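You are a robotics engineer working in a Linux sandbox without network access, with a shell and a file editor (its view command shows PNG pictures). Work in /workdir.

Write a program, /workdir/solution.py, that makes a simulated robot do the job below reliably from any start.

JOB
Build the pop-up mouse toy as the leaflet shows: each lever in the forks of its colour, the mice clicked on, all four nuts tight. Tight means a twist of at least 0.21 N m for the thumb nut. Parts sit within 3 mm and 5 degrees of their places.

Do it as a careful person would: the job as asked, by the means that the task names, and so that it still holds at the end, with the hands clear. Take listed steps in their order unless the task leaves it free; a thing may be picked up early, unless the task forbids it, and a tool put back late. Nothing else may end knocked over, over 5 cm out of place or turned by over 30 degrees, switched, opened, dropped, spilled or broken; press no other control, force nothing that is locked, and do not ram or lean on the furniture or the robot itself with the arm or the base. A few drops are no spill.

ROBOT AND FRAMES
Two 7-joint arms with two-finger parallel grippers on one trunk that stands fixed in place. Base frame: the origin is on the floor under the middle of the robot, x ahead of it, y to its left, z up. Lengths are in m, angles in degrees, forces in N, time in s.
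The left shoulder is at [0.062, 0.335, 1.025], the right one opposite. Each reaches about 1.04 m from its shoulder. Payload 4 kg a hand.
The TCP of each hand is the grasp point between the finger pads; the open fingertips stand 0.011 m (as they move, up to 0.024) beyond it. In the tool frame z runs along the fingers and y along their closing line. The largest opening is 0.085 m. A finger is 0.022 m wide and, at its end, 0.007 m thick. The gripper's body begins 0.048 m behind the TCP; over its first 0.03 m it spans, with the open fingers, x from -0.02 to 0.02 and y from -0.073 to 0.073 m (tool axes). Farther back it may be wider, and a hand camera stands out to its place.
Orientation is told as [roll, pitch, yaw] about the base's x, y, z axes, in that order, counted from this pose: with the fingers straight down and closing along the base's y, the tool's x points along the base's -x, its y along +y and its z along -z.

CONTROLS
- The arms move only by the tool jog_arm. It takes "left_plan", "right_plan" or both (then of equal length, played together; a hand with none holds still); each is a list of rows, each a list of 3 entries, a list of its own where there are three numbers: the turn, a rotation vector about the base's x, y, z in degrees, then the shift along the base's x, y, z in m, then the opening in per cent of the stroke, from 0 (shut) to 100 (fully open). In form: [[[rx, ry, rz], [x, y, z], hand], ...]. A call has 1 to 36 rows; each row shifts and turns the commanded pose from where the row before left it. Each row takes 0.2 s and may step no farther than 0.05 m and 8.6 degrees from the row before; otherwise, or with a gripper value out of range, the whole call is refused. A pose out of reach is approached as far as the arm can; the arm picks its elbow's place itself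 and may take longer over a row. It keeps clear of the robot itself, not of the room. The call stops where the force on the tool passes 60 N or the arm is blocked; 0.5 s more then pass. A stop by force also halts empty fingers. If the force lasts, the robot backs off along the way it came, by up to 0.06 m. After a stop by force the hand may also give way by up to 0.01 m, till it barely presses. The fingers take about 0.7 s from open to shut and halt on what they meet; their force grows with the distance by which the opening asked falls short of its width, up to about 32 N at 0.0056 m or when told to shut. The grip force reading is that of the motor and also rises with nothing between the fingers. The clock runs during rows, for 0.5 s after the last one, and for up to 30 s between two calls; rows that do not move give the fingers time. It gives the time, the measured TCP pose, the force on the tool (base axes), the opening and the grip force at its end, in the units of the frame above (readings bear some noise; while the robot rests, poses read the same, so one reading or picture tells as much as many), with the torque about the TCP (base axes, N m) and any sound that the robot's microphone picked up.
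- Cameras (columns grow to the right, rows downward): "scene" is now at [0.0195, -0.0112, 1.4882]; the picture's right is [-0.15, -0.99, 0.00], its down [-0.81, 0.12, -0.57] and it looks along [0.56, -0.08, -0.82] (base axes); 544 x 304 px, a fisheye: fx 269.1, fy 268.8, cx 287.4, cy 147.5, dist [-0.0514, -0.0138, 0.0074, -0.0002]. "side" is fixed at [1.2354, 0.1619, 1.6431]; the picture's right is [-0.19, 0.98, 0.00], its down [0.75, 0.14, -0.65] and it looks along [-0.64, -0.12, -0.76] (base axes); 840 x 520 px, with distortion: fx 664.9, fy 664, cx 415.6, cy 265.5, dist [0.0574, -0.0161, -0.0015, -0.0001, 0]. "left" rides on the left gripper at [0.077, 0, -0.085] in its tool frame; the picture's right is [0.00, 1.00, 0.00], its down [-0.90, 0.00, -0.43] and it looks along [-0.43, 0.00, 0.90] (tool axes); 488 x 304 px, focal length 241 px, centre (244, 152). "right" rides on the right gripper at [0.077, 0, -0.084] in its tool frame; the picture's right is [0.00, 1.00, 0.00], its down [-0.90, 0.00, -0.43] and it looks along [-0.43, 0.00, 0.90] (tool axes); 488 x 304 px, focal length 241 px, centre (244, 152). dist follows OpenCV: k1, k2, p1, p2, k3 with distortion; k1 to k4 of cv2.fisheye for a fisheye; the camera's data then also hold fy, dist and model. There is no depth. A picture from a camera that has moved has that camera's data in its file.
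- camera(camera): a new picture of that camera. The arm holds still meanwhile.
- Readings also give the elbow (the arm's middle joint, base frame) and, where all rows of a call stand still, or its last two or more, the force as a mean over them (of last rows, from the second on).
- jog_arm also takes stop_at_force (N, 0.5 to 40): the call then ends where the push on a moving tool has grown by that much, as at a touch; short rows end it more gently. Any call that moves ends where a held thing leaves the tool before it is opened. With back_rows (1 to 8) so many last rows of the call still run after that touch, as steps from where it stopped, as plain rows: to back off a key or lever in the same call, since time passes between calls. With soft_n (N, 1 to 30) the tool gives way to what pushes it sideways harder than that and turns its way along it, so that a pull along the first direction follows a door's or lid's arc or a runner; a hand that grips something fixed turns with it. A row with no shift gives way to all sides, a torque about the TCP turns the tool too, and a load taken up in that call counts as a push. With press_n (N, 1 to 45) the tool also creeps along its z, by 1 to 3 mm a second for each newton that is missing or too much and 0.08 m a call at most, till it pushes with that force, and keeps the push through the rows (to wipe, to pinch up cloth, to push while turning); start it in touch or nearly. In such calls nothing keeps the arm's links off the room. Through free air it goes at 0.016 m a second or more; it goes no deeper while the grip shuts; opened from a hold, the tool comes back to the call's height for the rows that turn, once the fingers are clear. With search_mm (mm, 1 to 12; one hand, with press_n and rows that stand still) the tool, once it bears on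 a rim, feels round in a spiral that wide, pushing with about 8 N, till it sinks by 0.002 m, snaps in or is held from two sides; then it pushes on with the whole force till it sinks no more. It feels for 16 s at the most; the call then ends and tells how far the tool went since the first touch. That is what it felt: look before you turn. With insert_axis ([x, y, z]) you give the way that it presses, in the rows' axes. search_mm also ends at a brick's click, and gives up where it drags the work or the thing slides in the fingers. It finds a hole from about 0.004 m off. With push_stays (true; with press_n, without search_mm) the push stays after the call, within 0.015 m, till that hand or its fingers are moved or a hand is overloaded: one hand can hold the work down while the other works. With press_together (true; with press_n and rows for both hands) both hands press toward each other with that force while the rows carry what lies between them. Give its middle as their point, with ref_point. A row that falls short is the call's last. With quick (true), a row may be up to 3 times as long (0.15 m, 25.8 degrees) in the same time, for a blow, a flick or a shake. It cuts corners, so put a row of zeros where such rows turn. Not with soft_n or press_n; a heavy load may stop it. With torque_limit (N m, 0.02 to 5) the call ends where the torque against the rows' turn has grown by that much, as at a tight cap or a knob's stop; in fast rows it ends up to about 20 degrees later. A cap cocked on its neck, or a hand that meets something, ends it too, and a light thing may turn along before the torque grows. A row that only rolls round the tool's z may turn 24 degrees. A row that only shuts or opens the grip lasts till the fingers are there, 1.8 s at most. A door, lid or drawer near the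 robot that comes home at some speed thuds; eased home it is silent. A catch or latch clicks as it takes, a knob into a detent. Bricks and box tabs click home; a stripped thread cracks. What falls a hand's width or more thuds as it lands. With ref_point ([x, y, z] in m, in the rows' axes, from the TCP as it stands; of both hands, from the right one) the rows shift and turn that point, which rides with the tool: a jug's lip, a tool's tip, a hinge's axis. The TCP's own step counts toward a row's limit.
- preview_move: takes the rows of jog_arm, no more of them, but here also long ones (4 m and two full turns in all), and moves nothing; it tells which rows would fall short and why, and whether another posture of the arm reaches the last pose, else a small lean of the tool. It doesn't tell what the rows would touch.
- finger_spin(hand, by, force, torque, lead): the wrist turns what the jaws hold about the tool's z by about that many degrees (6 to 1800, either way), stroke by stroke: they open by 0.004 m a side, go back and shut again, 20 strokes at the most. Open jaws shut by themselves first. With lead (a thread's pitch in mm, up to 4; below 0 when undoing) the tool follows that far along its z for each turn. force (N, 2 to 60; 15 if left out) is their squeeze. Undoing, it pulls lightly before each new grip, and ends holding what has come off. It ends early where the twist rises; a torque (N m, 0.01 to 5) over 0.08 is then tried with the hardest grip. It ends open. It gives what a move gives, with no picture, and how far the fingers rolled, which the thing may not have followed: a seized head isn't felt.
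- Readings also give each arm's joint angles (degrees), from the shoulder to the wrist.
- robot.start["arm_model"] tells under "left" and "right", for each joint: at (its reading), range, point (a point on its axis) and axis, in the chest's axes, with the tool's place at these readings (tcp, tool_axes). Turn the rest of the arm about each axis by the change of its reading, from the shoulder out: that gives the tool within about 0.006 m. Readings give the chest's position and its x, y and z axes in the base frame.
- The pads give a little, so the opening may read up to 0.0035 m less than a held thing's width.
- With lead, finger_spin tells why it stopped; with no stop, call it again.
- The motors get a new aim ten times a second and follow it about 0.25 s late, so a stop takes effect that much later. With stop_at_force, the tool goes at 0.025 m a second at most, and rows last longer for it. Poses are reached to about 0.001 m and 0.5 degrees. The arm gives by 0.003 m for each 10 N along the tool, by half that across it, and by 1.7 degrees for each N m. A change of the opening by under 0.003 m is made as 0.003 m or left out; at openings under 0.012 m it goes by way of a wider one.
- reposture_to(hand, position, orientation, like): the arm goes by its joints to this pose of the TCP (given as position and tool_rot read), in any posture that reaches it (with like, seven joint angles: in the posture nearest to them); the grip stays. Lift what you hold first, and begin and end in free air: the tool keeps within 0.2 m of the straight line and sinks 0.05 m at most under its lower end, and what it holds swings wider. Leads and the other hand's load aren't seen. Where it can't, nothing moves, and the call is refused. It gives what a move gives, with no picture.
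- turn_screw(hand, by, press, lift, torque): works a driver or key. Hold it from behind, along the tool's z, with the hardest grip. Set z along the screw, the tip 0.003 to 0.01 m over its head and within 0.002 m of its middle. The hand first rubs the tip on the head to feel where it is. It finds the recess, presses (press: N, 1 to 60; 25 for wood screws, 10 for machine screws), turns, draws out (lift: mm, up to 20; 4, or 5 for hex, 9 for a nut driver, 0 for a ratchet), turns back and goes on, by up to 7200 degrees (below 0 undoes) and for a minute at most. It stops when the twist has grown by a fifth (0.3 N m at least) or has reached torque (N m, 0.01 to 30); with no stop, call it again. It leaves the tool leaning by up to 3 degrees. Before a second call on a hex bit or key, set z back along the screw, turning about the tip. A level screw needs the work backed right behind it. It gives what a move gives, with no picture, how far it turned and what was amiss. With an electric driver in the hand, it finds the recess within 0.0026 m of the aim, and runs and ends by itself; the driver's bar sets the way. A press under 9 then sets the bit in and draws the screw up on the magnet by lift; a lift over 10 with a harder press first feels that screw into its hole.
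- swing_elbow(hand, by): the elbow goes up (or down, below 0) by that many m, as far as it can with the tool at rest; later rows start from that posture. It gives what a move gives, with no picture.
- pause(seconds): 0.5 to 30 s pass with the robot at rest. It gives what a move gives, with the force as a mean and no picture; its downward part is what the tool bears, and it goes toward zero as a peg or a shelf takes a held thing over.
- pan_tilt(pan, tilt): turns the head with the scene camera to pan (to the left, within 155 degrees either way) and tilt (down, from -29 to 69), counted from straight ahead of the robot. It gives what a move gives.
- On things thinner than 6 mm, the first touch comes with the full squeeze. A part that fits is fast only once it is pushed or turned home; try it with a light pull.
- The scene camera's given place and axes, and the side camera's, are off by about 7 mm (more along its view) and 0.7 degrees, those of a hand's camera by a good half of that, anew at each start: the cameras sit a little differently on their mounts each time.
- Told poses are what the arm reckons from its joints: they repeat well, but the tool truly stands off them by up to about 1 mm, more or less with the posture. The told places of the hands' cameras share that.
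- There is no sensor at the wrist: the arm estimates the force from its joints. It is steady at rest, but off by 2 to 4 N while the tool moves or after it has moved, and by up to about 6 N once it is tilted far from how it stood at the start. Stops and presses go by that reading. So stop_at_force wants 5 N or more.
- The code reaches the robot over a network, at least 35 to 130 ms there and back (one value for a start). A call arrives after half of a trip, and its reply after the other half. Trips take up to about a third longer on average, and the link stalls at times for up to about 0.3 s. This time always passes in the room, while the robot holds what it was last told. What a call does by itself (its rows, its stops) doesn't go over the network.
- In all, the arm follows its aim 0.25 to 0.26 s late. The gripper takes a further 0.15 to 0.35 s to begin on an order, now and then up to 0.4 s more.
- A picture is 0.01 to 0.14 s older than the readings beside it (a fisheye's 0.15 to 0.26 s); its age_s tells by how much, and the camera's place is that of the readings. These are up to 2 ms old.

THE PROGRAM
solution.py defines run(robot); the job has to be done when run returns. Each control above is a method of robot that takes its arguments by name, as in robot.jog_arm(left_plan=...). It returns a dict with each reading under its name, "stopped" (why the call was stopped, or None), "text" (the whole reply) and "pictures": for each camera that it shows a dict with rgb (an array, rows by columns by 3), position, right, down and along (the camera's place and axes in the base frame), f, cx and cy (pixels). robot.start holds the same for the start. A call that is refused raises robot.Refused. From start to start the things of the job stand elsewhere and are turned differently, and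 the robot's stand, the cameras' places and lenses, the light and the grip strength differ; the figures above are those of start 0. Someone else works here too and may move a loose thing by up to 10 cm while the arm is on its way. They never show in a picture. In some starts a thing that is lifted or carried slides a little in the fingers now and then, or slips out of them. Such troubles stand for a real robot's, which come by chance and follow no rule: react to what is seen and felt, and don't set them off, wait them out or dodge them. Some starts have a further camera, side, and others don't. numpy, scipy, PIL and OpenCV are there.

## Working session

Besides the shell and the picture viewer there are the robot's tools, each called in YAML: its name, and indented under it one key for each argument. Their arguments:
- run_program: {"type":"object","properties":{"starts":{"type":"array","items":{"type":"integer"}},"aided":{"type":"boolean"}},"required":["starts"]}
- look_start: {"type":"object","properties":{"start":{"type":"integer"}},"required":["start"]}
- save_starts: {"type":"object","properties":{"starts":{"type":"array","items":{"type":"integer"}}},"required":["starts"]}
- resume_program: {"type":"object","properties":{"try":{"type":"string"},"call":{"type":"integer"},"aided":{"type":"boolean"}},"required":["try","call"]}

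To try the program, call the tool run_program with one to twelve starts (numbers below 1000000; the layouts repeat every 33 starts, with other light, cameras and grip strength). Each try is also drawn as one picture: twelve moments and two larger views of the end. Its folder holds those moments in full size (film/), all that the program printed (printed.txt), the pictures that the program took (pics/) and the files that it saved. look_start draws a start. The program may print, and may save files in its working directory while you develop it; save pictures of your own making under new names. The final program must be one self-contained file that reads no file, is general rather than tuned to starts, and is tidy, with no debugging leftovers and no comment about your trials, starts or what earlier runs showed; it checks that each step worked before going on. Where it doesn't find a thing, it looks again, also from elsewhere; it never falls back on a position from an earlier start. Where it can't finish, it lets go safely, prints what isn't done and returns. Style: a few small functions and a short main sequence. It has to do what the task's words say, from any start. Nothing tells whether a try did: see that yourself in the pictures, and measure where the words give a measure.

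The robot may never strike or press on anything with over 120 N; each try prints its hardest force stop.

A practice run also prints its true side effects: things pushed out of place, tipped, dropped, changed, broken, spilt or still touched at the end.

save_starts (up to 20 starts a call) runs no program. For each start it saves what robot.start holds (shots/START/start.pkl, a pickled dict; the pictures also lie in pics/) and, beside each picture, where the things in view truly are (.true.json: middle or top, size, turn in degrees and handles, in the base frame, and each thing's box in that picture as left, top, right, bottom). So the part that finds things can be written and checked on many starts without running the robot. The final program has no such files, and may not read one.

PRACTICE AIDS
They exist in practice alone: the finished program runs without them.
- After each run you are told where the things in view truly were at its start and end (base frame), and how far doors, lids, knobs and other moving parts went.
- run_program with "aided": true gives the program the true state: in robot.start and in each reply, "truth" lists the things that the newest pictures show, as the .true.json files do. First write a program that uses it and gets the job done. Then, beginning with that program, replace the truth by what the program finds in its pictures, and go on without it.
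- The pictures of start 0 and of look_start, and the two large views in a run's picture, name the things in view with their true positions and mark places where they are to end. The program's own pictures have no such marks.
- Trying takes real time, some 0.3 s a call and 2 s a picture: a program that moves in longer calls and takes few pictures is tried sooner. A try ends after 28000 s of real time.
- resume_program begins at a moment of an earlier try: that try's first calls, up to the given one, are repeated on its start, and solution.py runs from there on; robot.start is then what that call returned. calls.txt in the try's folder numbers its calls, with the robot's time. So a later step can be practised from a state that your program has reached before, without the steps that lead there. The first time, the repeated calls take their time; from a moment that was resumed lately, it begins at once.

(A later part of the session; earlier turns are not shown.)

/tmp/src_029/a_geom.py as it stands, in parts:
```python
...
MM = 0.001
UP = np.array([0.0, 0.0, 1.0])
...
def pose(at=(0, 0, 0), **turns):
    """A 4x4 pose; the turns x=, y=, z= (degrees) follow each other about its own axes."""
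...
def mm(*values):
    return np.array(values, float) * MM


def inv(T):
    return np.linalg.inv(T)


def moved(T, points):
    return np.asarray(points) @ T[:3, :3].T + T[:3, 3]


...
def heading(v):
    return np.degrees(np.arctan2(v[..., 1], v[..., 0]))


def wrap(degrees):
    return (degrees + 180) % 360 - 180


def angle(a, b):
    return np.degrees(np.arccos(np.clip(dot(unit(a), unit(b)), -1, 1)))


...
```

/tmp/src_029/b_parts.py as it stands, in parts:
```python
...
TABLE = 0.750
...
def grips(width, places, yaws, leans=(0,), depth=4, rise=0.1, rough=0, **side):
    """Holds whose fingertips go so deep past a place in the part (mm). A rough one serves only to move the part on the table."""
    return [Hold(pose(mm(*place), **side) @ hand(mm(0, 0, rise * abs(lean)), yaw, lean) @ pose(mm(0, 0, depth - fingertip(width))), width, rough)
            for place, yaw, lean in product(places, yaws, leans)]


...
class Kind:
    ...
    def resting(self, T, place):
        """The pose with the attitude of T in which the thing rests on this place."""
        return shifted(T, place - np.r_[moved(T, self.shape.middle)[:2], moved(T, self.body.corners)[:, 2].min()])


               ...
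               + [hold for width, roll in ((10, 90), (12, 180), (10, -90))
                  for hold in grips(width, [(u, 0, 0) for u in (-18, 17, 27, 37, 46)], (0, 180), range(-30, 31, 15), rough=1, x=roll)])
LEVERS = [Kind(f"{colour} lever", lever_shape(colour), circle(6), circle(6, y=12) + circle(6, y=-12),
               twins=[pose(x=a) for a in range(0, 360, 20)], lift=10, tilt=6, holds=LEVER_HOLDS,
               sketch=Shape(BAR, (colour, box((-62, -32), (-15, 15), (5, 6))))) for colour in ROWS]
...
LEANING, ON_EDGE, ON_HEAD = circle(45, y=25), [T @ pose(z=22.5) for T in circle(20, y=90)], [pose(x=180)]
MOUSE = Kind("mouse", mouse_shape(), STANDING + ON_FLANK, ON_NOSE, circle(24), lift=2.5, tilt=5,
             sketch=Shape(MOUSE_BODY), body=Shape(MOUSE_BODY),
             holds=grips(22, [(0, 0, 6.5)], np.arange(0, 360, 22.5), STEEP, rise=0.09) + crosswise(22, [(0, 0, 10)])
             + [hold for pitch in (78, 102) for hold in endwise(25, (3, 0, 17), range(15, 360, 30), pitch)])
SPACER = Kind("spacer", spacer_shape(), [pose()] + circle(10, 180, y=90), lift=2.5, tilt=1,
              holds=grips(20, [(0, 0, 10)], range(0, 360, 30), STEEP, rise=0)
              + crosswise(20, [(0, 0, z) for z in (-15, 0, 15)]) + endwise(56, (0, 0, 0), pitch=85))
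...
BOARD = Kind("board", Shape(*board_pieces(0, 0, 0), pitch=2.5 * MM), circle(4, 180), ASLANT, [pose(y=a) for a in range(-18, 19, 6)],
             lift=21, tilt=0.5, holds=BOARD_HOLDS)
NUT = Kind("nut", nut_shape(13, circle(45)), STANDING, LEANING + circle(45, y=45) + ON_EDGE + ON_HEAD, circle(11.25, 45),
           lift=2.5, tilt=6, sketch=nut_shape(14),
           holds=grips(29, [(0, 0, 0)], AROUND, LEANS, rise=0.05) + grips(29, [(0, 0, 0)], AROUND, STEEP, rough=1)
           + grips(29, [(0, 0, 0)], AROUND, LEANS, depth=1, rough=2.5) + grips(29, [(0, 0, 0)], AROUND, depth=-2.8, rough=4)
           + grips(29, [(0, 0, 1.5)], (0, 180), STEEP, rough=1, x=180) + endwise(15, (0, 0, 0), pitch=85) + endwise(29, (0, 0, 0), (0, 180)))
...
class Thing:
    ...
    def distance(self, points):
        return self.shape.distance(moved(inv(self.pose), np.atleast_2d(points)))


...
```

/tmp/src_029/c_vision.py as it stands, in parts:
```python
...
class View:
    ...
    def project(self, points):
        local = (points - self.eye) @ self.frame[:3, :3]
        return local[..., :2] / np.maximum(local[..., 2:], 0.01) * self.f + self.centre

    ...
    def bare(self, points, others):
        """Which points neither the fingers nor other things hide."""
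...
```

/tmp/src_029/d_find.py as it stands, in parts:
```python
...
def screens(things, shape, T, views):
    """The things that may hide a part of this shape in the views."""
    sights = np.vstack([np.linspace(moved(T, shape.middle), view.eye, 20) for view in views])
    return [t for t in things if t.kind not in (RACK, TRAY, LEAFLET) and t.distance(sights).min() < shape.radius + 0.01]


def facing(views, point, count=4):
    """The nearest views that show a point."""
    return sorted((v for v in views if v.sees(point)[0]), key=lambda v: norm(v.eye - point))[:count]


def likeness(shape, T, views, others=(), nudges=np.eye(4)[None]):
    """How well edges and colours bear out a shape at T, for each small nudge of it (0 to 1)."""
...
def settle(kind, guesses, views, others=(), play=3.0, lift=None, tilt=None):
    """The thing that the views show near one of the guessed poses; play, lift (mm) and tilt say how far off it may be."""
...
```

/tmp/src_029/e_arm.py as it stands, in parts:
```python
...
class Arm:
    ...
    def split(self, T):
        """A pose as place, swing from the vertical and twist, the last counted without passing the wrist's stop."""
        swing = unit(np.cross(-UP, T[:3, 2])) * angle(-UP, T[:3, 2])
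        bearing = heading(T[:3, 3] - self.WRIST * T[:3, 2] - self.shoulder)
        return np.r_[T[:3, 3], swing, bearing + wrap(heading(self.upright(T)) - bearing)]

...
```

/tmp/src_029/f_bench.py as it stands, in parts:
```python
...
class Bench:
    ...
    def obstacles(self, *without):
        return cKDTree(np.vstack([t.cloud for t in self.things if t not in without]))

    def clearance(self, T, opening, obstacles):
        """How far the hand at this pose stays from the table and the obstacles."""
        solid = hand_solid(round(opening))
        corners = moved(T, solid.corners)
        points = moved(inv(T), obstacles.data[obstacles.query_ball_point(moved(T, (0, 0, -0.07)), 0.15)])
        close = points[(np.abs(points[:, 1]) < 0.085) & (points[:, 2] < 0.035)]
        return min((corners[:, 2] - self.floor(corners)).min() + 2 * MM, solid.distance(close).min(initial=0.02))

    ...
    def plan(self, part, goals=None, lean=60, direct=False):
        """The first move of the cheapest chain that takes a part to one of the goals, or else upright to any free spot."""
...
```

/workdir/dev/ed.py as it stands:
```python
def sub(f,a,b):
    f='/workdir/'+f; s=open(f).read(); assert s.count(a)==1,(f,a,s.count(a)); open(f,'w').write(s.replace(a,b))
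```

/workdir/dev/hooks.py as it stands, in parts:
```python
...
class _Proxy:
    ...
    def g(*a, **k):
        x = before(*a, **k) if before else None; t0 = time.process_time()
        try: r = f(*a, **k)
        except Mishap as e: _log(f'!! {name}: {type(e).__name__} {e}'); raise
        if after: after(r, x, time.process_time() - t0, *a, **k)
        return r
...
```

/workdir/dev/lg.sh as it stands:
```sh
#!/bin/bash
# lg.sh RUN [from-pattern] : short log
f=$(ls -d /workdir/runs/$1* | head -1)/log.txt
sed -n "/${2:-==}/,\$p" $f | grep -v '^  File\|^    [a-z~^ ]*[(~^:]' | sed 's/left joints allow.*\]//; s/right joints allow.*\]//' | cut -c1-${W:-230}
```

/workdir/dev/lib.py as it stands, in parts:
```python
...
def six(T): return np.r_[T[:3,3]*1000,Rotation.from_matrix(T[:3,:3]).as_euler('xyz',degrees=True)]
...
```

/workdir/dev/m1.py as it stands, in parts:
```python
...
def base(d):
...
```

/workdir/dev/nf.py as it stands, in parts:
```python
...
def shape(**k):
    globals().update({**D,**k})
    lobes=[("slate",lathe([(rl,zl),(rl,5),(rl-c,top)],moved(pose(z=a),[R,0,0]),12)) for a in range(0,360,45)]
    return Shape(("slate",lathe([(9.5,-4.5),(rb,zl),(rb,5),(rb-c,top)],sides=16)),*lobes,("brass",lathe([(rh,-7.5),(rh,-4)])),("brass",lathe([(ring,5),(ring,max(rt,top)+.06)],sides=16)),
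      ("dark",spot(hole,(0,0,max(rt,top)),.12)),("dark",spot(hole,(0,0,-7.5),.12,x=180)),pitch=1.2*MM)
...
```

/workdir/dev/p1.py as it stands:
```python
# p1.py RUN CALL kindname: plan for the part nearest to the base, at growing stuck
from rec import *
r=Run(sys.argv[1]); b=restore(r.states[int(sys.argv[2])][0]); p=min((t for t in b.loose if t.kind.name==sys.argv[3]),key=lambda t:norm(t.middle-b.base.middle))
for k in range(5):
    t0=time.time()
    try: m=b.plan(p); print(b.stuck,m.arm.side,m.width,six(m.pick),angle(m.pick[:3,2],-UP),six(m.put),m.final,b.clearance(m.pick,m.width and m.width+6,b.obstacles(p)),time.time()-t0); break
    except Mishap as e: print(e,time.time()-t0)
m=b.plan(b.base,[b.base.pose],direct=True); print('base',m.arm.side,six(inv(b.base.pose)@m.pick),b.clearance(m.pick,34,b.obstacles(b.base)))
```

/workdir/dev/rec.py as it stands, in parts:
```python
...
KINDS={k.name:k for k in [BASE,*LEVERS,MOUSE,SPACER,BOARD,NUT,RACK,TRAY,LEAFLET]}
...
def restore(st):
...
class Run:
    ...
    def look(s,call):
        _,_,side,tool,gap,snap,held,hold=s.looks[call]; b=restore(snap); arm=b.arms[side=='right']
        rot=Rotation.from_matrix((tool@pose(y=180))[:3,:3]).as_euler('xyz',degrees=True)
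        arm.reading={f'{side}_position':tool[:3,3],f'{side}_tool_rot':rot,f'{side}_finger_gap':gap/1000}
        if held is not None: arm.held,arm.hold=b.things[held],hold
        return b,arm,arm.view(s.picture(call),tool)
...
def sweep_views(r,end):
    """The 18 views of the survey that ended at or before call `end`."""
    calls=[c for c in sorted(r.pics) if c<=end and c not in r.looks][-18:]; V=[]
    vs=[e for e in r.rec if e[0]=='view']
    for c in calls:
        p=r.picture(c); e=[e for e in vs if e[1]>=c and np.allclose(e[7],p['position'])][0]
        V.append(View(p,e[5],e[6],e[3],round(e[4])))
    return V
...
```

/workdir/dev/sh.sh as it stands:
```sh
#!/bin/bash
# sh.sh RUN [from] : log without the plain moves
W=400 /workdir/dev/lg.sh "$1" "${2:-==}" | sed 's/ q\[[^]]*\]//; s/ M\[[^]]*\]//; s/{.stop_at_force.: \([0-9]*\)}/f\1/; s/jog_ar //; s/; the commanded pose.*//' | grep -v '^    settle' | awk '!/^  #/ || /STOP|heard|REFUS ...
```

```bash
cd /workdir/dev; export OMP_NUM_THREADS=1 OPENBLAS_NUM_THREADS=1; W=330 ./sh.sh 029_start167 > /tmp/l167.txt; n=$(grep -n CHAOS /tmp/l167.txt | tail -1 | cut -d: -f1); tail -n +$((n-4)) /tmp/l167.txt | sed 's/leaflet.*; base/base/' | head -70 | cut -c1-200; python -c "
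from rec import *
r=Run('029_start167'); print([c for c in r.looks if c>80]); print([c for c in r.states if c>80]); print({k.name:(len(k.shape.cloud),len(k.shape.point)) for k in KINDS.values()})"; sed -n 60,172p ../src/a_geom.py
```

```text
see_around 0.1s lever tray d[0.6 -0.0 1.5][0.0 -0.1 -0.0]
plan 0.2s blue lever left w12 pick [635.3 318.1 790.2 180.0 -0.1 -0.1] lean 0 put [565.9 78.1 804.8 180.0 -0.1 -3.2] lean 0 final True
- grip
- line_up
CHAOS blue lever row 7/15
!! line_up: Mishap chaos: the held thing left the tool
!! build: Mishap chaos: the held thing left the tool
- clear_hands
== survey
survey 56s base 0.00 [569.1 101.0 749.9 -0.0 0.2 -3.2]; red lever 0.80 [529.9 172.0 783.9 -0.4 0.2 -3.1]; green lever 0.78 [527.5 125.6 783.9 -0.6 -0.3 -2.9]; board 0.90 [636.0 -19
== make_room (state at call 130, t246)
- approach
plan 0.3s blue lever left w10 pick [580.2 193.9 804.1 -180.0 16.2 -8.0] lean 16 put [514.0 347.8 791.0 142.6 12.0 -39.0] lean 39 final True
see_part blue lever [561.4 195.9 792.8 79.3 -12.6 -7.9] d[3.6 -1.2 9.0][-20.9 -10.9 -1.8] err[-7.8 1.0 11.7] yaw-11.9 tilt 79.6/77
see_around 0.0s
plan 0.2s blue lever left w12 pick [619.9 160.1 825.0 177.2 39.5 -102.4] lean 40 put [696.6 251.3 798.8 171.6 -6.6 -11.5] lean 11 final True
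see_part blue lever [568.2 196.8 793.2 123.5 -1.3 -6.2] d[6.8 0.9 0.4][44.9 5.3 6.9] err[0.3 3.7 2.3] yaw-10.2 tilt 123.5/77
see_around 0.0s
plan 0.3s blue lever left w10 pick [584.5 193.8 813.5 -176.5 -1.3 -6.2] lean 4 put [479.2 378.3 797.3 168.5 0.0 60.0] lean 12 final True
see_part blue lever [569.6 194.9 797.7 85.8 -16.7 -9.7] d[1.4 -1.9 4.5][-39.0 -9.6 -9.2] err[0.0 -0.3 16.0] yaw-13.7 tilt 86.0/77
see_around 0.0s
plan 0.2s blue lever left w12 pick [625.0 155.7 831.3 -177.5 46.0 -99.0] lean 46 put [699.2 251.3 798.8 170.3 -0.1 -11.4] lean 10 final True
- grip
!! grip: Mishap the fingers missed the blue lever
!! make_room: Mishap the fingers missed the blue lever
- clear_hands
== survey
survey 51s base 0.00 [569.2 100.8 749.0 -0.1 0.1 -3.2]; red lever 0.80 [530.0 171.8 783.0 -0.5 0.2 -3.1]; green lever 0.78 [527.6 125.4 783.0 -0.6 -0.3 -2.9]; board 0.88 [635.6 -1
== make_room (state at call 187, t376)
- approach
plan 0.2s blue lever left w12 pick [630.9 157.7 803.7 165.1 35.9 -110.3] lean 38 put [695.8 251.3 798.7 172.0 -8.7 -11.6] lean 12 final True
see_part blue lever [568.6 194.5 782.4 77.6 -2.9 -8.4] d[0.6 0.8 0.6][0.4 -0.4 -0.3] err[-0.2 -0.4 0.3] yaw-12.4 tilt 77.6/77
see_around 0.0s
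plan 0.2s blue lever left w12 pick [631.2 158.1 804.5 165.4 36.4 -110.5] lean 39 put [695.9 251.3 798.8 171.9 -8.2 -11.6] lean 12 final True
- grip
!! grip: Mishap the fingers missed the blue lever
!! make_room: Mishap the fingers missed the blue lever
- clear_hands
== survey
survey 52s base 0.00 [569.0 101.2 749.6 0.1 0.4 -3.2]; red lever 0.80 [529.9 172.1 783.9 -0.3 0.5 -3.1]; green lever 0.78 [527.5 125.7 783.8 -0.5 -0.1 -2.9]; board 0.90 [636.2 -
== make_room (state at call 239, t493)
- approach
!! plan: Mishap no way to move the blue lever
!! approach: Mishap no way to move the blue lever
!! make_room: Mishap no way to move the blue lever
- clear_hands
== survey
survey 20s base 0.00 [569.1 100.9 749.1 -0.0 0.3 -3.2]; red lever 0.80 [530.0 171.9 783.2 -0.4 0.4 -3.1]; green lever 0.78 [527.5 125.5 783.2 -0.6 -0.2 -2.9]; board 0.89 [636.1 -1
== make_room (state at call 283, t588)
- approach
!! plan: Mishap no way to move the blue lever
!! approach: Mishap no way to move the blue lever
!! make_room: Mishap no way to move the blue lever
- clear_hands
== survey
survey 55s base 0.00 [569.2 101.1 749.8 -0.0 0.2 -3.2]; red lever 0.80 [530.0 172.1 783.9 -0.5 0.3 -3.1]; green lever 0.78 [527.6 125.7 783.9 -0.6 -0.3 -2.9]; board 0.90 [636.0 -1
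== make_room (state at call 327, t673)
- approach
!! plan: Mishap no way to move the blue lever
!! approach: Mishap no way to move the blue lever
!! make_room: Mishap no way to move the blue lever
- clear_hands
== survey
survey 14s base 0.00 [569.0 100.8 749.5 -0.0 0.2 -3.2]; red lever 0.80 [529.8 171.8 783.6 -0.4 0.3 -3.1]; green lever 0.78 [527.4 125.4 783.6 -0.6 -0.3 -2.9]; board 0.87 [636.0 -1
== make_room (state at call 371, t771)
- draw_base
plan 0.0s base left w28 pick [525.0 80.2 804.4 180.0 0.2 -3.2] lean 0 put [525.0 80.2 804.4 180.0 0.2 -3.2] lean 0 final True
see_base [569.4 101.1 749.6 -0.1 0.2 -3.2] d[0.4 0.3 0.1][-0.0 0.0 -0.0] err[-0.4 -0.9 -0.4] yaw-0.2 tilt 0.2/0
- grip
see_base [607.9 101.0 749.5 -0.1 0.2 -3.0] d[0.1 -0.1 0.0][-0.1 0.2 0.1] err[-1.0 -0.9 -0.5] yaw-0.0 tilt 0.2/0
[134, 136, 138, 191, 373, 383]
[130, 187, 239, 283, 327, 371, 427, 471, 515]
{'base': (6174, 3896), 'red lever': (1166, 882), 'green lever': (1166, 882), 'blue lever': (1166, 882), 'white lever': (1166, 882), 'mouse': (565, 1066), 'spacer': (622, 1072), 'board': (2859, 776), 'nut': (879, 856), 'lever tray': (4119, 1142), 'spacer tray': (3974, 1038), 'leaflet': (349, 296)}
def heading(v):
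    return np.degrees(np.arctan2(v[..., 1], v[..., 0]))


def wrap(degrees):
    return (degrees + 180) % 360 - 180


def angle(a, b):
    return np.degrees(np.arccos(np.clip(dot(unit(a), unit(b)), -1, 1)))


def box(xs, ys, zs):
    return np.array(list(product(xs, ys, zs)), float) * MM


def lathe(profile, at=(0, 0, 0), sides=24, **turns):
    """The points of a turned solid; the profile holds (radius, height) in mm."""
    a = np.arange(sides) * 2 * np.pi / sides
    rings = [np.c_[r * np.cos(a), r * np.sin(a), np.full(sides, z)] for r, z in profile]
    return moved(pose(mm(*at), **turns), np.vstack(rings) * MM)


def spot(radius, at, proud=0.06, **turns):
    """A painted disc or the mouth of a hole, lying in a face."""
    return lathe([(radius, -0.3), (radius, proud)], at, 16, **turns)


def ball(radius, at):
    return lathe([(radius * np.cos(a), radius * np.sin(a)) for a in (-1.2, -0.6, 0, 0.6, 1.2)], at, 10)


class Solid:
    """A union of convex hulls."""

    def __init__(self, *pieces):
        self.hulls = [ConvexHull(points) for points in pieces]
        planes = [np.unique(h.equations.round(7), axis=0) for h in self.hulls]
        self.planes = np.vstack(planes)
        self.first = np.cumsum([0] + [len(p) for p in planes[:-1]])
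        self.corners = np.vstack(pieces)
        self.middle = (self.corners.min(0) + self.corners.max(0)) / 2
        self.radius = norm(self.corners - self.middle, axis=1).max()

    def distance(self, points):
        """Roughly how far the points lie outside."""
        d = points @ self.planes[:, :3].T + self.planes[:, 3]
        return np.maximum.reduceat(d, self.first, axis=1).min(1)

    def hides(self, eye, points, margin=0.3 * MM):
        """Whether the solid lies between the eye and each point."""
        length = norm(points - eye, axis=1, keepdims=True)
        rays = (points - eye) / length
        hidden = norm(np.cross(rays, self.middle - eye), axis=1) < self.radius
        rate = (rays[hidden] @ self.planes[:, :3].T + 1e-9).astype(np.float32)
        t = -(self.planes[:, :3] @ eye + self.planes[:, 3]).astype(np.float32) / rate
        enter = np.maximum.reduceat(np.where(rate < 0, t, 0), self.first, axis=1)
        leave = np.minimum.reduceat(np.where(rate > 0, t, 9), self.first, axis=1)
        hidden[hidden] = (np.minimum(leave, length[hidden] - margin) - enter > 0.1 * MM).any(1)
        return hidden


class Shape(Solid):
    """Coloured convex pieces, with points along their edges and on their faces."""

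    def __init__(self, *pieces, pitch=1.5 * MM):
        super().__init__(*(points for _, points in pieces))
        rows = [row for hull in self.hulls for row in self.edge_points(hull, pitch)]
        point, along, n1, n2 = map(np.array, zip(*rows))
        bend = (n1 * n2).sum(1, keepdims=True)
        bare = np.ones(len(point), bool)
        for a, b in ((n1, n2), (n2, n1)):
            bare &= self.distance(point + 3e-5 * (a - unit(b - bend * a))) > 0
        self.point, self.along, self.n1, self.n2 = (a[bare] for a in (point, along, n1, n2))
        self.sharp = bend[bare, 0] < 0.75
        rows = [(c, *row) for (c, _), hull in zip(pieces, self.hulls) for row in self.face_points(hull, 2 * pitch)]
        colour, skin, normal = map(np.array, zip(*rows))
        bare = self.distance(skin + 3e-5 * normal) > 0
        self.colour, self.skin, self.normal = colour[bare], skin[bare], normal[bare]
        self.cloud = np.vstack([self.skin, self.point[self.sharp]])
        self.painted = [points for colour, points in pieces if colour not in ("wood", "teal", "yellow", "hole")]

    @staticmethod
    def edge_points(hull, pitch):
        for i, k in product(range(len(hull.simplices)), range(3)):
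            j = hull.neighbors[i, k]
            n1, n2 = hull.equations[i, :3], hull.equations[j, :3]
            if j > i and n1 @ n2 < 0.9999:
                a, b = hull.points[np.delete(hull.simplices[i], k)]
                count = int(np.ceil(norm(b - a) / pitch - 0.3))
                for t in (np.arange(count) + 0.5) / max(count, 1):
                    yield a + t * (b - a), unit(b - a), n1, n2

    @staticmethod
    def face_points(hull, pitch):
        a, b, c = hull.points[hull.simplices].transpose(1, 0, 2)
        area = np.cumsum(norm(np.cross(b - a, c - a), axis=1))
        count = max(int(hull.area / pitch ** 2), 24)
        k = np.searchsorted(area, (np.arange(count) + 0.5) / count * area[-1])
        weights = np.random.default_rng(0).dirichlet((1, 1, 1), count)
        return zip(np.einsum("nk,nkd->nd", weights, hull.points[hull.simplices[k]]), hull.equations[k, :3])

    def edges(self, eye):
        """The indices of the edge points seen from the eye."""
        sight = unit(eye - self.point)
        f1, f2 = (sight * self.n1).sum(1), (sight * self.n2).sum(1)
        seen = np.flatnonzero(((f1 > 0) != (f2 > 0)) | (self.sharp & (f1 > 0)))
        return seen[~self.hides(eye, self.point[seen])]

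    def faces(self, eye):
        """The indices of the face points seen from the eye."""
        seen = np.flatnonzero((unit(eye - self.skin) * self.normal).sum(1) > 0.3)
        return seen[~self.hides(eye, self.skin[seen])]
```

```bash
cd /workdir/dev; export OMP_NUM_THREADS=1 OPENBLAS_NUM_THREADS=1; RAW=1 Z=1.6 C=2 python rec.py /tmp/o.png 029_start167 134 138 191 373; A=1 W=200 ./sh.sh 029_start167 | awk '/#190 /,/#198 /'; python ev.py 029_start167 | tail -22
```

```text
  #190 t418 l 21  p[630.7 157.6 853.3] r[14.7 -36.0 69.8] F[0.1 -1.8 -1.4] g85.1  
see_part blue lever [568.6 194.5 782.4 77.6 -2.9 -8.4] d[0.6 0.8 0.6][0.4 -0.4 -0.3] err[-0.2 -0.4 0.3] yaw-12.4 tilt 77.6/77
see_around 0.0s
plan 0.2s blue lever left w12 pick [631.2 158.1 804.5 165.4 36.4 -110.5] lean 39 put [695.9 251.3 798.8 171.9 -8.2 -11.6] lean 12 final True
- grip
  #192 t421 l 4  p[631.5 157.5 853.4] r[14.7 -36.2 69.4] F[-0.7 -2.7 -2.0] g17.9  
  #193 t422 l 2  p[636.4 156.4 829.4] r[14.3 -36.4 69.8] F[-0.8 -0.1 -0.6] g17.9  
  #194 t425 l 8 f7 p[631.7 158.4 804.8] r[14.3 -36.4 69.8] F[-0.5 0.1 1.2] g17.9  
  #195 t427 l 3  p[631.6 158.4 804.8] r[14.3 -36.4 69.8] F[-0.5 0.1 1.3] g0.0  
!! grip: Mishap the fingers missed the blue lever
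!! make_room: Mishap the fingers missed the blue lever
- clear_hands
  #196 t428 l 3  p[631.6 158.4 804.8] r[14.3 -36.4 69.8] F[-0.5 0.1 1.3] g6.0  
  #197 t429 l 2  p[630.9 158.1 885.3] r[14.5 -36.2 69.6] F[0.5 -1.1 -1.0] g6.0  
  #198 t433 repost l   p[399.8 560.4 999.9] r[-0.2 -0.1 -155.0] F[2.6 -0.6 0.0] g6.0  
## 029_start167
  CHAOS blue lever row 7/15   #85 t178 jog_ar l 12  p[573.5 106.4 866.8]
     @130 blue lever [565 185 782] base[-9 84 32] t99/77 e11 
  !! grip: Mishap the fingers missed the blue lever #143
     @187 blue lever [575 182 785] base[ 1 81 36] t77/77 e1 
  !! grip: Mishap the fingers missed the blue lever #195
     @239 blue lever [578 183 775] base[ 4 82 25] t102/90 e1 
  !! plan: Mishap no way to move the blue lever #239
     @283 blue lever [578 181 775] base[ 4 81 26] t96/90 e1 
  !! plan: Mishap no way to move the blue lever #283
     @327 blue lever [578 181 774] base[ 4 81 24] t96/90 e1 
  !! plan: Mishap no way to move the blue lever #327
     @371 blue lever [578 181 777] base[ 4 80 27] t89/90 e1 
     @427 blue lever [615 183 773] base[ 3 82 22] t106/90 e2 
  !! plan: Mishap no way to move the blue lever #427
     @471 blue lever [616 183 773] base[ 4 83 24] t107/90 e1 
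  !! plan: Mishap no way to move the blue lever #471
     @515 blue lever [617 181 778] base[ 5 81 29] t93/90 e1 
  !! plan: Mishap no way to move the blue lever #515
```

View /tmp/o.png

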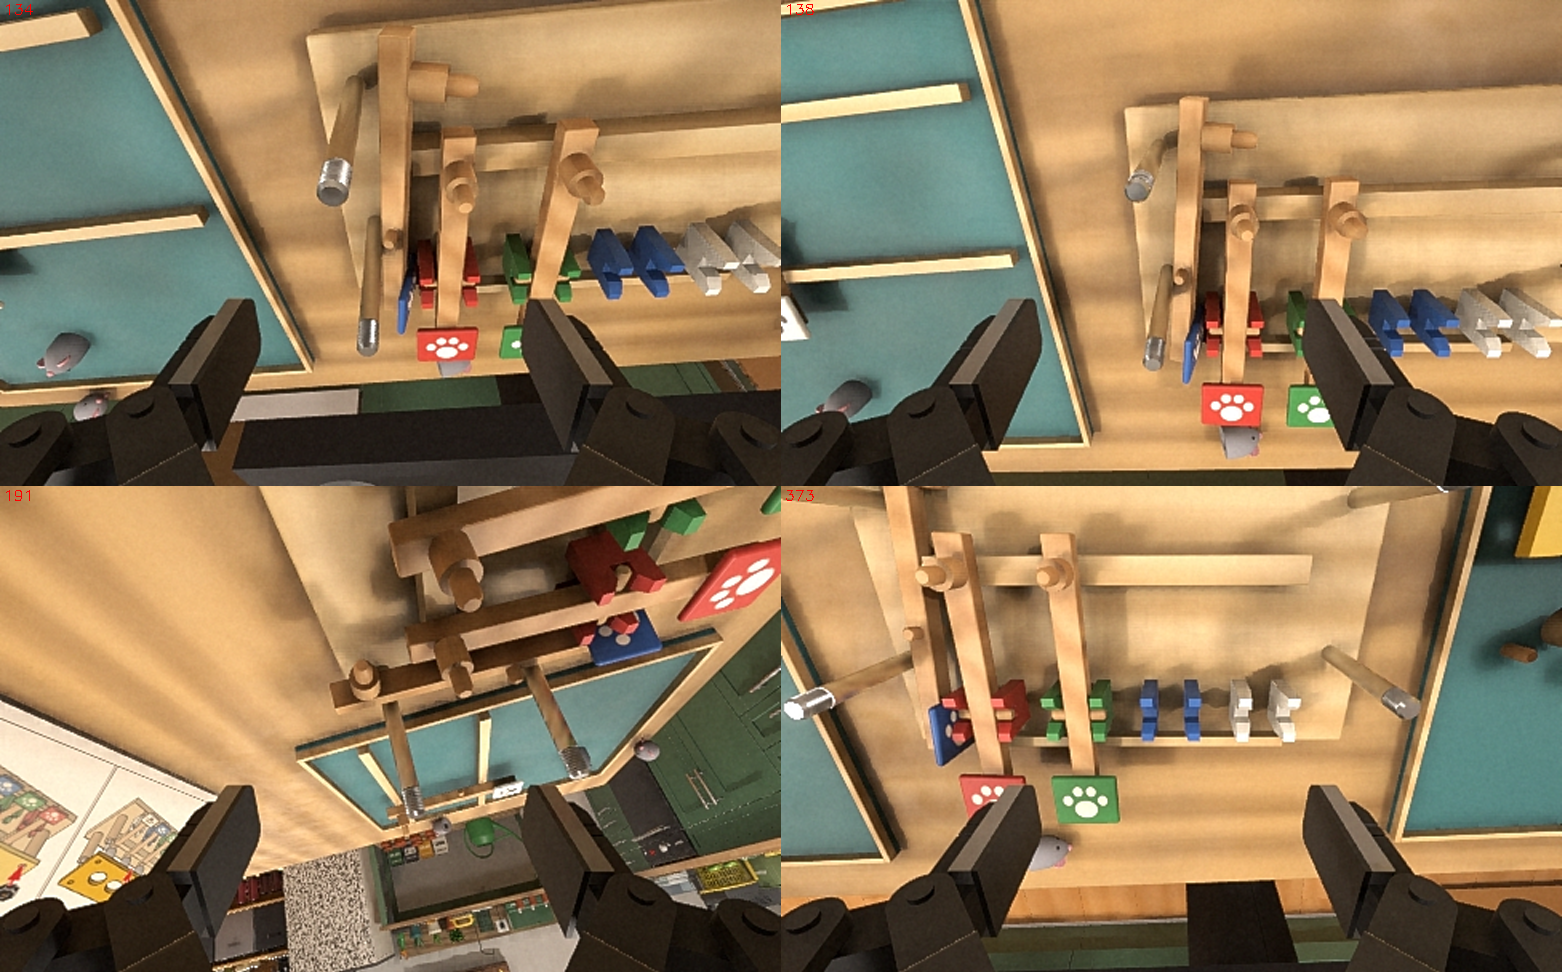

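```bash
cd /workdir/dev; export OMP_NUM_THREADS=1 OPENBLAS_NUM_THREADS=1; cat > /tmp/t1.py <<'E'
import sys; sys.path.insert(0,'/workdir/dev')
from rec import *
r=Run('029_start168')
for c,p in ((1500,(527,-186,750)),(1549,(531,-187,750)),(1600,(534,-188,750)),(1871,(548,-191,750)),(2052,(548,-191,750))):
    b,arm,v=r.look(c); g=[NUT.resting(T,mm(*p)) for T in ON_EDGE]
    th=Thing(NUT,g[0]); t=settle(NUT,g,[v],b.screens(th,v),lift=1); print(c,six(t.pose),round(t.score,2), v.bare(t.cloud,b.screens(th,v)).mean())
for call,p in ((1442,(527,-186,750)),(1781,(548,-191,750))):
    b=restore(r.states[call][0]); V=facing(sweep_views(r,call),mm(*p),8); g=[NUT.resting(T,mm(*p)) for T in ON_EDGE]; th=Thing(NUT,g[0])
    t=settle(NUT,g,V[:4],b.screens(th,*V),lift=1); print(call,six(t.pose),round(t.score,2))
    ims=[]
    for v in V:
        print('   ',(v.eye*1000).round(),round(likeness(NUT.shape,t.pose,[v],b.screens(th,v))[0],2), v.bare(t.cloud,b.screens(th,v)).mean().round(2))
        q=v.project(t.middle).round().astype(int); I=np.pad(v.rgb[...,::-1].astype(np.uint8),((30,30),(30,30),(0,0)))[q[1]:q[1]+60,q[0]:q[0]+60]; ims.append(cv2.resize(I,None,fx=3,fy=3,interpolation=cv2.INTER_CUBIC))
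    cv2.imwrite(f'/tmp/o{call}.png',np.hstack((ims+[ims[0]*0]*8)[:8]))
cv2.imwrite('/tmp/o.png',np.vstack([cv2.imread(f'/tmp/o{c}.png') for c in (1442,1781)]))
E
python /tmp/t1.py
```

```text
1500 [ 528.11 -186.69  761.5    88.32   38.99  162.19] 0.72 0.8976109215017065
1549 [ 533.   -187.5   762.9    88.85   64.91  164.53] 0.68 0.9294653014789533
1600 [ 534.66 -188.48  763.27   87.53   38.98  167.7 ] 0.75 0.9635949943117179
1871 [ 548.25 -193.13  764.28   97.45   52.18  176.47] 0.64 0.7781569965870307
2052 [ 548.6  -192.21  764.29   93.6    46.66  171.66] 0.61 0.7007963594994312
1442 [ 526.07 -186.27  764.77   90.6    30.11  162.93] 0.52
    [ 455.  -98. 1075.] 0.6 1.0
    [ 614.  -98. 1075.] 0.51 1.0
    [ 454. -298. 1075.] 0.52 1.0
    [ 614. -298. 1075.] 0.58 0.32
    [ 454.   99. 1075.] 0.45 1.0
    [ 614.   99. 1075.] 0.48 1.0
    [ 454. -498. 1074.] 0.46 0.29Traceback (most recent call last):
  File "/tmp/t1.py", line 13, in <module>
    q=v.project(t.middle).round().astype(int); I=np.pad(v.rgb[...,::-1].astype(np.uint8),((30,30),(30,30),(0,0)))[q[1]:q[1]+60,q[0]:q[0]+60]; ims.append(cv2.resize(I,None,fx=3,fy=3,interpolation=cv2.INTER_CUBIC))
                                                                                                                                                         ~~~~~~~~~~^^^^^^^^^^^^^^^^^^^^^^^^^^^^^^^^^^^^^^^^^^^^^^^^
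cv2.error: OpenCV(4.12.0) /io/opencv/modules/imgproc/src/resize.cpp:4208: error: (-215:Assertion failed) !ssize.empty() in function 'resize'
```

View /tmp/o.png

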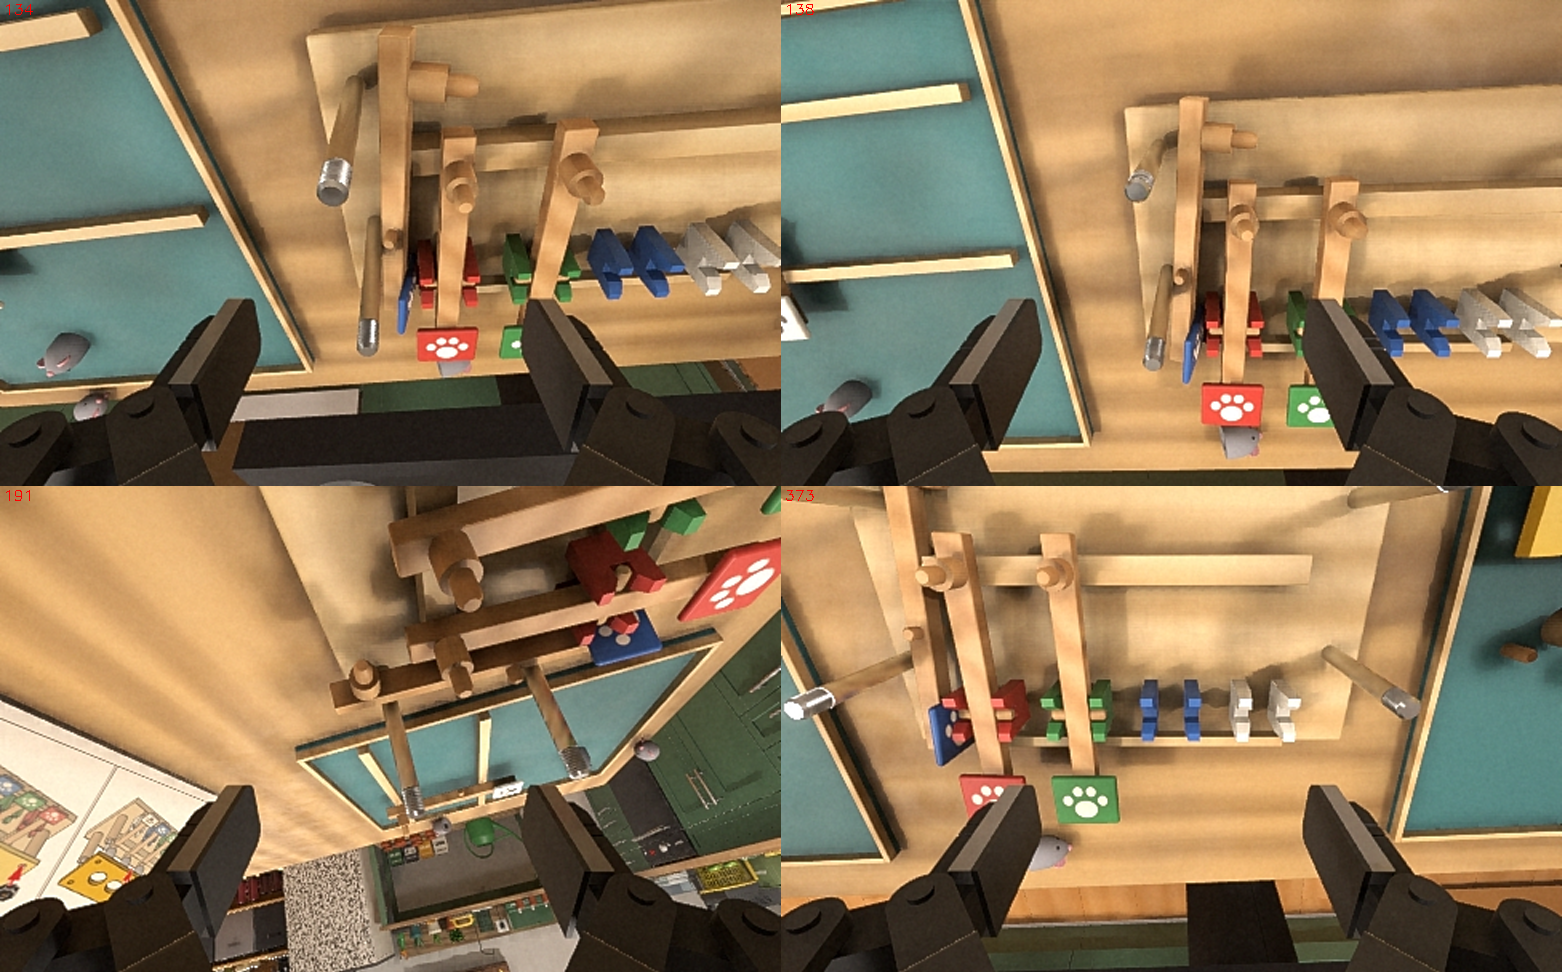

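```bash
cd /workdir/dev; export OMP_NUM_THREADS=1 OPENBLAS_NUM_THREADS=1; python ev.py $(ls ../runs | grep '^0\(1[4-9]\|2[0-4]\|29\)') > /tmp/ev_all.txt 2>&1; python - <<'E'
import re
run=''
L=open('/tmp/ev_all.txt').read().split('\n')
for i,l in enumerate(L):
    if l.startswith('##'): run=l
    for m in re.finditer(r'(mouse|spacer|nut|lever) \[[^\]]*\] base\[\s*(-?\d+)\s+(-?\d+)\s+(-?\d+)\] (t\S+ \S*)',l):
        u,v,z=map(int,m.groups()[1:4])
        if -120<u<75 and abs(v)<135 and ('CHAOS' in L[i-1] or 'SLIP' in L[i-1]): print(run,l.split()[0],m[1],u,v,z,m[5],'|',L[i+1][:70])
E
grep -c 'CHAOS\|SLIP' /tmp/ev_all.txt; grep SLIP /tmp/ev_all.txt
```

```text
## 016_start136 @448 mouse 22 -70 70 t1/1 e2 |   !! grip: Mishap the fingers missed the mouse #465
## 023_start145 @98 nut -87 32 7 t3/0 e0 |   CHAOS nut row 5/14   #107 t228 jog_ar r 10  p[521.4 128.6 887.4]
## 023_start145 @152 nut -109 116 6 t4/0 e3 |   SLIP blue lever   #249 t465 jog_ar l 10  p[667.1 94.4 888.1]
## 023_start146 @96 lever -33 69 45 t1/0 e2 |   CHAOS mouse row 14/19   #213 t396 jog_ar r 19  p[470.5 -91.1 806.0]
## 023_start146 @258 mouse -110 1 8 t98/103 e1 |   !! plan: Mishap no way to move the mouse #258
## 023_start147 @240 mouse -87 -64 26 t92/103 e392; |   !! plan: Mishap no way to move the mouse #240
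## 023_start148 @187 lever -34 67 48 t1/0 e1; |   SLIP blue lever   #231 t456 jog_ar l 11  p[664.4 -14.9 886.8]
## 023_start148 @820 mouse 20 95 30 t1/0 e1 |   !! plan: Mishap no way to move the mouse #820
## 029_start165 @945 spacer -116 12 29 t1/0 e2 |   CHAOS board row 10/19   #1034 t1952 jog_ar r 15  p[649.3 -50.3 883.6
## 029_start166 @221 lever -20 -1 44 t3/3 e1 |   CHAOS mouse row 0/17   #285 t583 jog_ar l 5  p[617.1 272.7 820.2]
## 029_start167 @130 lever -9 84 32 t99/77 e11 |   !! grip: Mishap the fingers missed the blue lever #143
## 029_start168 @173 lever -111 62 15 t1/0 e2; |   CHAOS red lever row 0/6   #212 t442 jog_ar l 5  p[606.8 21.0 887.6]
## 029_start168 @257 lever -31 68 46 t1/0 e2; |   SLIP green lever   #282 t574 jog_ar l 15 {'stop_at_force': 6} p[509.
## 029_start168 @1496 nut -90 -111 6 t179/90 e32 |   !! grip: Mishap the fingers met something beside the nut #1503
78
  SLIP nut   #751 t1929 jog_ar r 10  p[682.0 -272.1 888.2]
  SLIP mouse   #228 t487 jog_ar l 3  p[545.5 327.1 794.9]
  SLIP green lever   #67 t140 jog_ar l 28  p[518.9 485.3 896.1]
  SLIP mouse   #420 t924 jog_ar r 3  p[410.3 287.6 797.2]
  SLIP mouse   #242 t520 jog_ar l 3  p[626.6 40.7 855.2]
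  SLIP mouse   #265 t563 jog_ar l 19  p[418.2 570.2 850.9]
  SLIP mouse   #355 t776 jog_ar r 3  p[619.7 -5.8 856.3]
  SLIP mouse   #377 t823 jog_ar l 3  p[620.9 -3.2 858.3]
  SLIP mouse   #454 t910 jog_ar l 28  p[607.0 303.1 890.3]
  SLIP mouse   #405 t841 jog_ar l 22  p[474.5 509.4 805.7]
  SLIP mouse   #456 t957 jog_ar l 23  p[441.4 -7.5 891.2]
  SLIP red lever   #98 t225 jog_ar l 12  p[800.4 273.6 887.3]
  SLIP white lever   #212 t450 jog_ar l 17  p[796.5 315.7 887.5]
  SLIP spacer   #476 t946 jog_ar r 9  p[672.9 -142.3 918.1]
  SLIP mouse   #206 t480 jog_ar r 17  p[671.8 -6.7 886.0]
  SLIP blue lever   #178 t445 jog_ar r 21  p[539.7 -242.7 885.8]
  SLIP board   #451 t770 jog_ar r 13  p[725.3 -200.5 884.6]
  SLIP board   #504 t863 jog_ar r 13  p[737.3 -230.9 885.7]
  SLIP board   #421 t794 jog_ar r 11  p[600.8 -22.0 884.3]
  SLIP nut   #502 t1392 jog_ar r 22  p[740.4 -74.0 891.8]
  SLIP blue lever   #249 t465 jog_ar l 10  p[667.1 94.4 888.1]
  SLIP blue lever   #231 t456 jog_ar l 11  p[664.4 -14.9 886.8]
  SLIP red lever   #370 t741 jog_ar r 25  p[596.4 -380.9 865.5]
  SLIP mouse   #612 t1172 jog_ar l 20  p[610.6 209.7 850.6]
  SLIP mouse   #673 t1300 jog_ar l 25  p[708.6 239.1 848.3]
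  SLIP red lever   #128 t266 jog_ar l 15  p[535.0 3.8 851.2]
  SLIP green lever   #282 t574 jog_ar l 15 {'stop_at_force': 6} p[509.7 321.9 784.3]
  SLIP mouse   #846 t1608 jog_ar l 11  p[420.8 281.7 805.2]
  SLIP mouse   #906 t1728 jog_ar l 8  p[398.5 289.5 821.2]
  SLIP nut   #1203 t2318 jog_ar r 16  p[469.5 -331.1 812.2]
```

```bash
cd /workdir; cat dev/lib.py | head -30; python - <<'E'
import sys; sys.path.insert(0,'/workdir/dev')
from ed import sub
sub('src/b_parts.py','''                  for hold in grips(width, [(u, 0, 0) for u in (-18, 17, 27, 37, 46)], (0, 180), range(-30, 31, 15), rough=1, x=roll)])''',
'''                  for hold in grips(width, [(u, 0, 0) for u in (-18, 17, 27, 37, 46)], (0, 180), range(-30, 31, 15), rough=1, x=roll)]
               + [hold for roll in (90, -90) for hold in grips(12, [(65, 0, 17)], (90, 270), range(-30, 31, 15), rough=3, x=roll)])''')
sub('src/f_bench.py','''        return cKDTree(np.vstack([t.cloud for t in self.things if t not in without]))
''','''        """Points on the things, and under those that overhang, since the hand comes from above."""
        things = [t for t in self.things if t not in without]
        eaves = [moved(t.pose, t.shape.point[t.shape.sharp][::2]) for t in things if t.kind in (BOARD, *LEVERS)]
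        points = np.vstack([t.cloud for t in things] + [edge - UP * z * MM for edge in eaves for z in range(8, 80, 8)])
        return cKDTree(points[points[:, 2] > TABLE])
''')
E
dev/build.sh; cat > dev/mc.py <<'E'
# mc.py RUN CALL kind N : planner on random rest poses on the base
from rec import *
cv2.setNumThreads(1)
r=Run(sys.argv[1]); b=restore(r.states[int(sys.argv[2])][0]); kind=KINDS[sys.argv[3]]; rng=np.random.default_rng(int(os.environ.get('S',0)))
print([s.name for s in b.seated], six(b.base.pose))
p=next(t for t in b.loose if t.kind is kind); n=0; out=[]
while n<int(sys.argv[4]):
    u,v=rng.uniform(-66,66),rng.uniform(-115,115)
    A={MOUSE:pose(z=rng.uniform(0,360),y=97*(rng.random()<.8)),SPACER:pose(z=rng.uniform(0,360),y=90),NUT:pose(z=rng.uniform(0,360),y=rng.choice([0,90,180]))}[kind]
    for z in (14,22.5,29,39):
        p.pose=kind.resting(A,moved(b.base.pose,mm(u,v,z+.3)))
        d=min(t.distance(p.cloud).min() for t in [b.base,*b.seated.values()])
        if d>0 or kind is not SPACER: break
    if d<0: continue
    n+=1; t0=time.time(); res='FAIL'
    for b.stuck in (0,2,5):
        try: m=b.plan(p); res=f'stuck{b.stuck} w{m.width} lean{angle(m.pick[:3,2],-UP):.0f} cl{b.clearance(m.pick,m.width and m.width+6,b.obstacles(p))*1000:.1f}'+('' if m.width else f' to {(moved(inv(b.base.pose),m.target[:3,3])*1000).round()}'); break
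        except Mishap: pass
    lift=min(t.distance(p.cloud+UP*k*MM).min() for t in [b.base,*b.seated.values()] for k in range(2,30,3))
    print(f'u{u:.0f} v{v:.0f} z{z} tilt{p.tilt:.0f} dir{wrap(heading(p.pose[:3,2])-heading(b.base.pose[:3,0])):.0f} lift{lift*1000:.0f}',res,f'{time.time()-t0:.0f}s',flush=True)
E
cd dev; export OMP_NUM_THREADS=1 OPENBLAS_NUM_THREADS=1; grep '^== ' ../runs/026_start159/log.txt | head -20
```

```text
import sys,pickle,glob,time,json,os
sys.path.insert(0,'/workdir/dev')
for _f in sorted(glob.glob('/workdir/src/[a-z]_*.py')): exec(compile(open(_f).read(),_f,'exec'))
np.set_printoptions(suppress=True,linewidth=200,precision=2)
from tab import truth
from ortho import stack
SURV=[100,101,104,107,110,119,122,123,125,128,129,131]
def toolof(c): T=np.eye(4); T[:3,:3]=c['tR']; T[:3,3]=c['tp']; return T
def survey_views(s):
    S,st=pickle.load(open(f'/workdir/runs/008_start{s}/shots.pkl','rb')); V=[]; F={}
    for a in('left','right'):
        P=[c for c in S if c['arm']==a]; F[a]=calibrate(P,[toolof(c) for c in P])
        for c in P: v=View(c,camera_frame(c)@F[a][0],F[a][1],toolof(c),85); v.arm=a; V.append(v)
    return V,F
def six(T): return np.r_[T[:3,3]*1000,Rotation.from_matrix(T[:3,:3]).as_euler('xyz',degrees=True)]
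def draw(view,items,z=3,pad=8,box_=None):
    qs=[];cs=[]
    for shape,T in items:
        P,n=view.outline(shape,T); q=view.project(P); way,w=view.nearest_edges(q,n,1.5); qs.append(q); cs.append((abs(way)<.8)&(w>.3))
    q=np.vstack(qs); ok=np.concatenate(cs)
    if not len(q): return np.zeros((10,10,3),np.uint8)
    lo=np.maximum(q.min(0)-pad,0).astype(int); hi=(q.max(0)+pad).astype(int)
    if box_: lo,hi=np.array(box_[:2]),np.array(box_[2:])
    I=cv2.resize(view.rgb[lo[1]:hi[1],lo[0]:hi[0],::-1].astype(np.uint8),None,fx=z,fy=z,interpolation=cv2.INTER_CUBIC)
    for p,o in zip((q-lo+.5)*z,ok): cv2.circle(I,(int(p[0]),int(p[1])),1 if z>2 else 0,(0,255,0) if o else (255,0,255),-1)
    return I
def tname(kind): return {'base':'toy base','mouse':'mouse head','spacer':'wooden spacer','board':'cheese board','nut':'thumb nut'}.get(kind.name,kind.name.replace('lever','paddle lever') if kind in LEVERS else None)
def tmatch(kind,p,tr):
    c=[t for t in tr if t['name']==tname(kind)]
    if not c: return None,9
1849 solution.py
== survey
== make_room (state at call 44, t68)
== red lever (state at call 88, t186)
== green lever (state at call 106, t218)
== blue lever (state at call 123, t247)
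== white lever (state at call 140, t274)
== mouse on the red lever (state at call 157, t304)
== mouse on the green lever (state at call 231, t430)
== mouse on the blue lever (state at call 258, t478)
== mouse on the white lever (state at call 284, t518)
== rear left spacer (state at call 321, t583)
== rear right spacer (state at call 339, t621)
== front left spacer (state at call 356, t653)
== front right spacer (state at call 373, t687)
== cheese board (state at call 390, t719)
== rear left nut (state at call 405, t747)
== rear right nut (state at call 442, t1008)
== front left nut (state at call 460, t1224)
== front right nut (state at call 489, t1464)
```

```bash
cd /workdir/dev; export OMP_NUM_THREADS=1 OPENBLAS_NUM_THREADS=1; python p1.py 029_start167 239 'blue lever'; timeout 540 python mc.py 026_start159 258 mouse 40
```

```text
no way to move the blue lever 5.168677568435669
1 left 12 [633.83 164.31 792.32 174.3   14.93 -98.43] 15.957735342035063 [694.02 244.   799.08 180.   -18.04  -0.  ] True 0.0010431519422292798 0.6349749565124512
base left [-43.  -23.   54.7 180.    0.   -0. ] 0.007734342691681086
['red lever', 'green lever', 'blue lever', 'white lever', 'mouse on the red lever', 'mouse on the green lever'] [642.81 -30.36 748.89  -0.09   0.08  -6.23]
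u66 v111 z14 tilt97 dir-107 lift1 stuck0 w22 lean19 cl4.7 1s
u59 v-9 z14 tilt97 dir-81 lift2 stuck0 w22 lean23 cl1.6 1s
u51 v74 z14 tilt97 dir179 lift1 FAIL 86s
u17 v106 z14 tilt97 dir139 lift2 stuck0 w22 lean23 cl1.8 1s
u59 v-86 z14 tilt97 dir-42 lift2 stuck2 w25 lean12 cl0.2 30s
u63 v63 z14 tilt97 dir117 lift2 stuck5 w25 lean30 cl-2.4 86s
u22 v105 z14 tilt97 dir-21 lift2 stuck0 w22 lean20 cl3.1 1s
u9 v-114 z14 tilt0 dir6 lift2 stuck0 w22 lean30 cl2.6 1s
u-49 v-98 z14 tilt0 dir6 lift2 stuck0 w22 lean40 cl2.6 1s
u61 v69 z14 tilt0 dir6 lift2 FAIL 83s
u48 v15 z14 tilt0 dir6 lift0 stuck2 w0 lean30 cl0.9 to [81. 28. 14.] 35s
u2 v-109 z14 tilt0 dir6 lift2 stuck0 w22 lean50 cl1.6 1s
u-56 v-111 z14 tilt97 dir-145 lift2 stuck0 w25 lean42 cl6.6 1s
u46 v74 z14 tilt97 dir147 lift-2 FAIL 68s
u61 v50 z14 tilt97 dir-1 lift2 stuck2 w22 lean13 cl0.6 56s
u-5 v-49 z14 tilt97 dir89 lift-1 FAIL 47s
```

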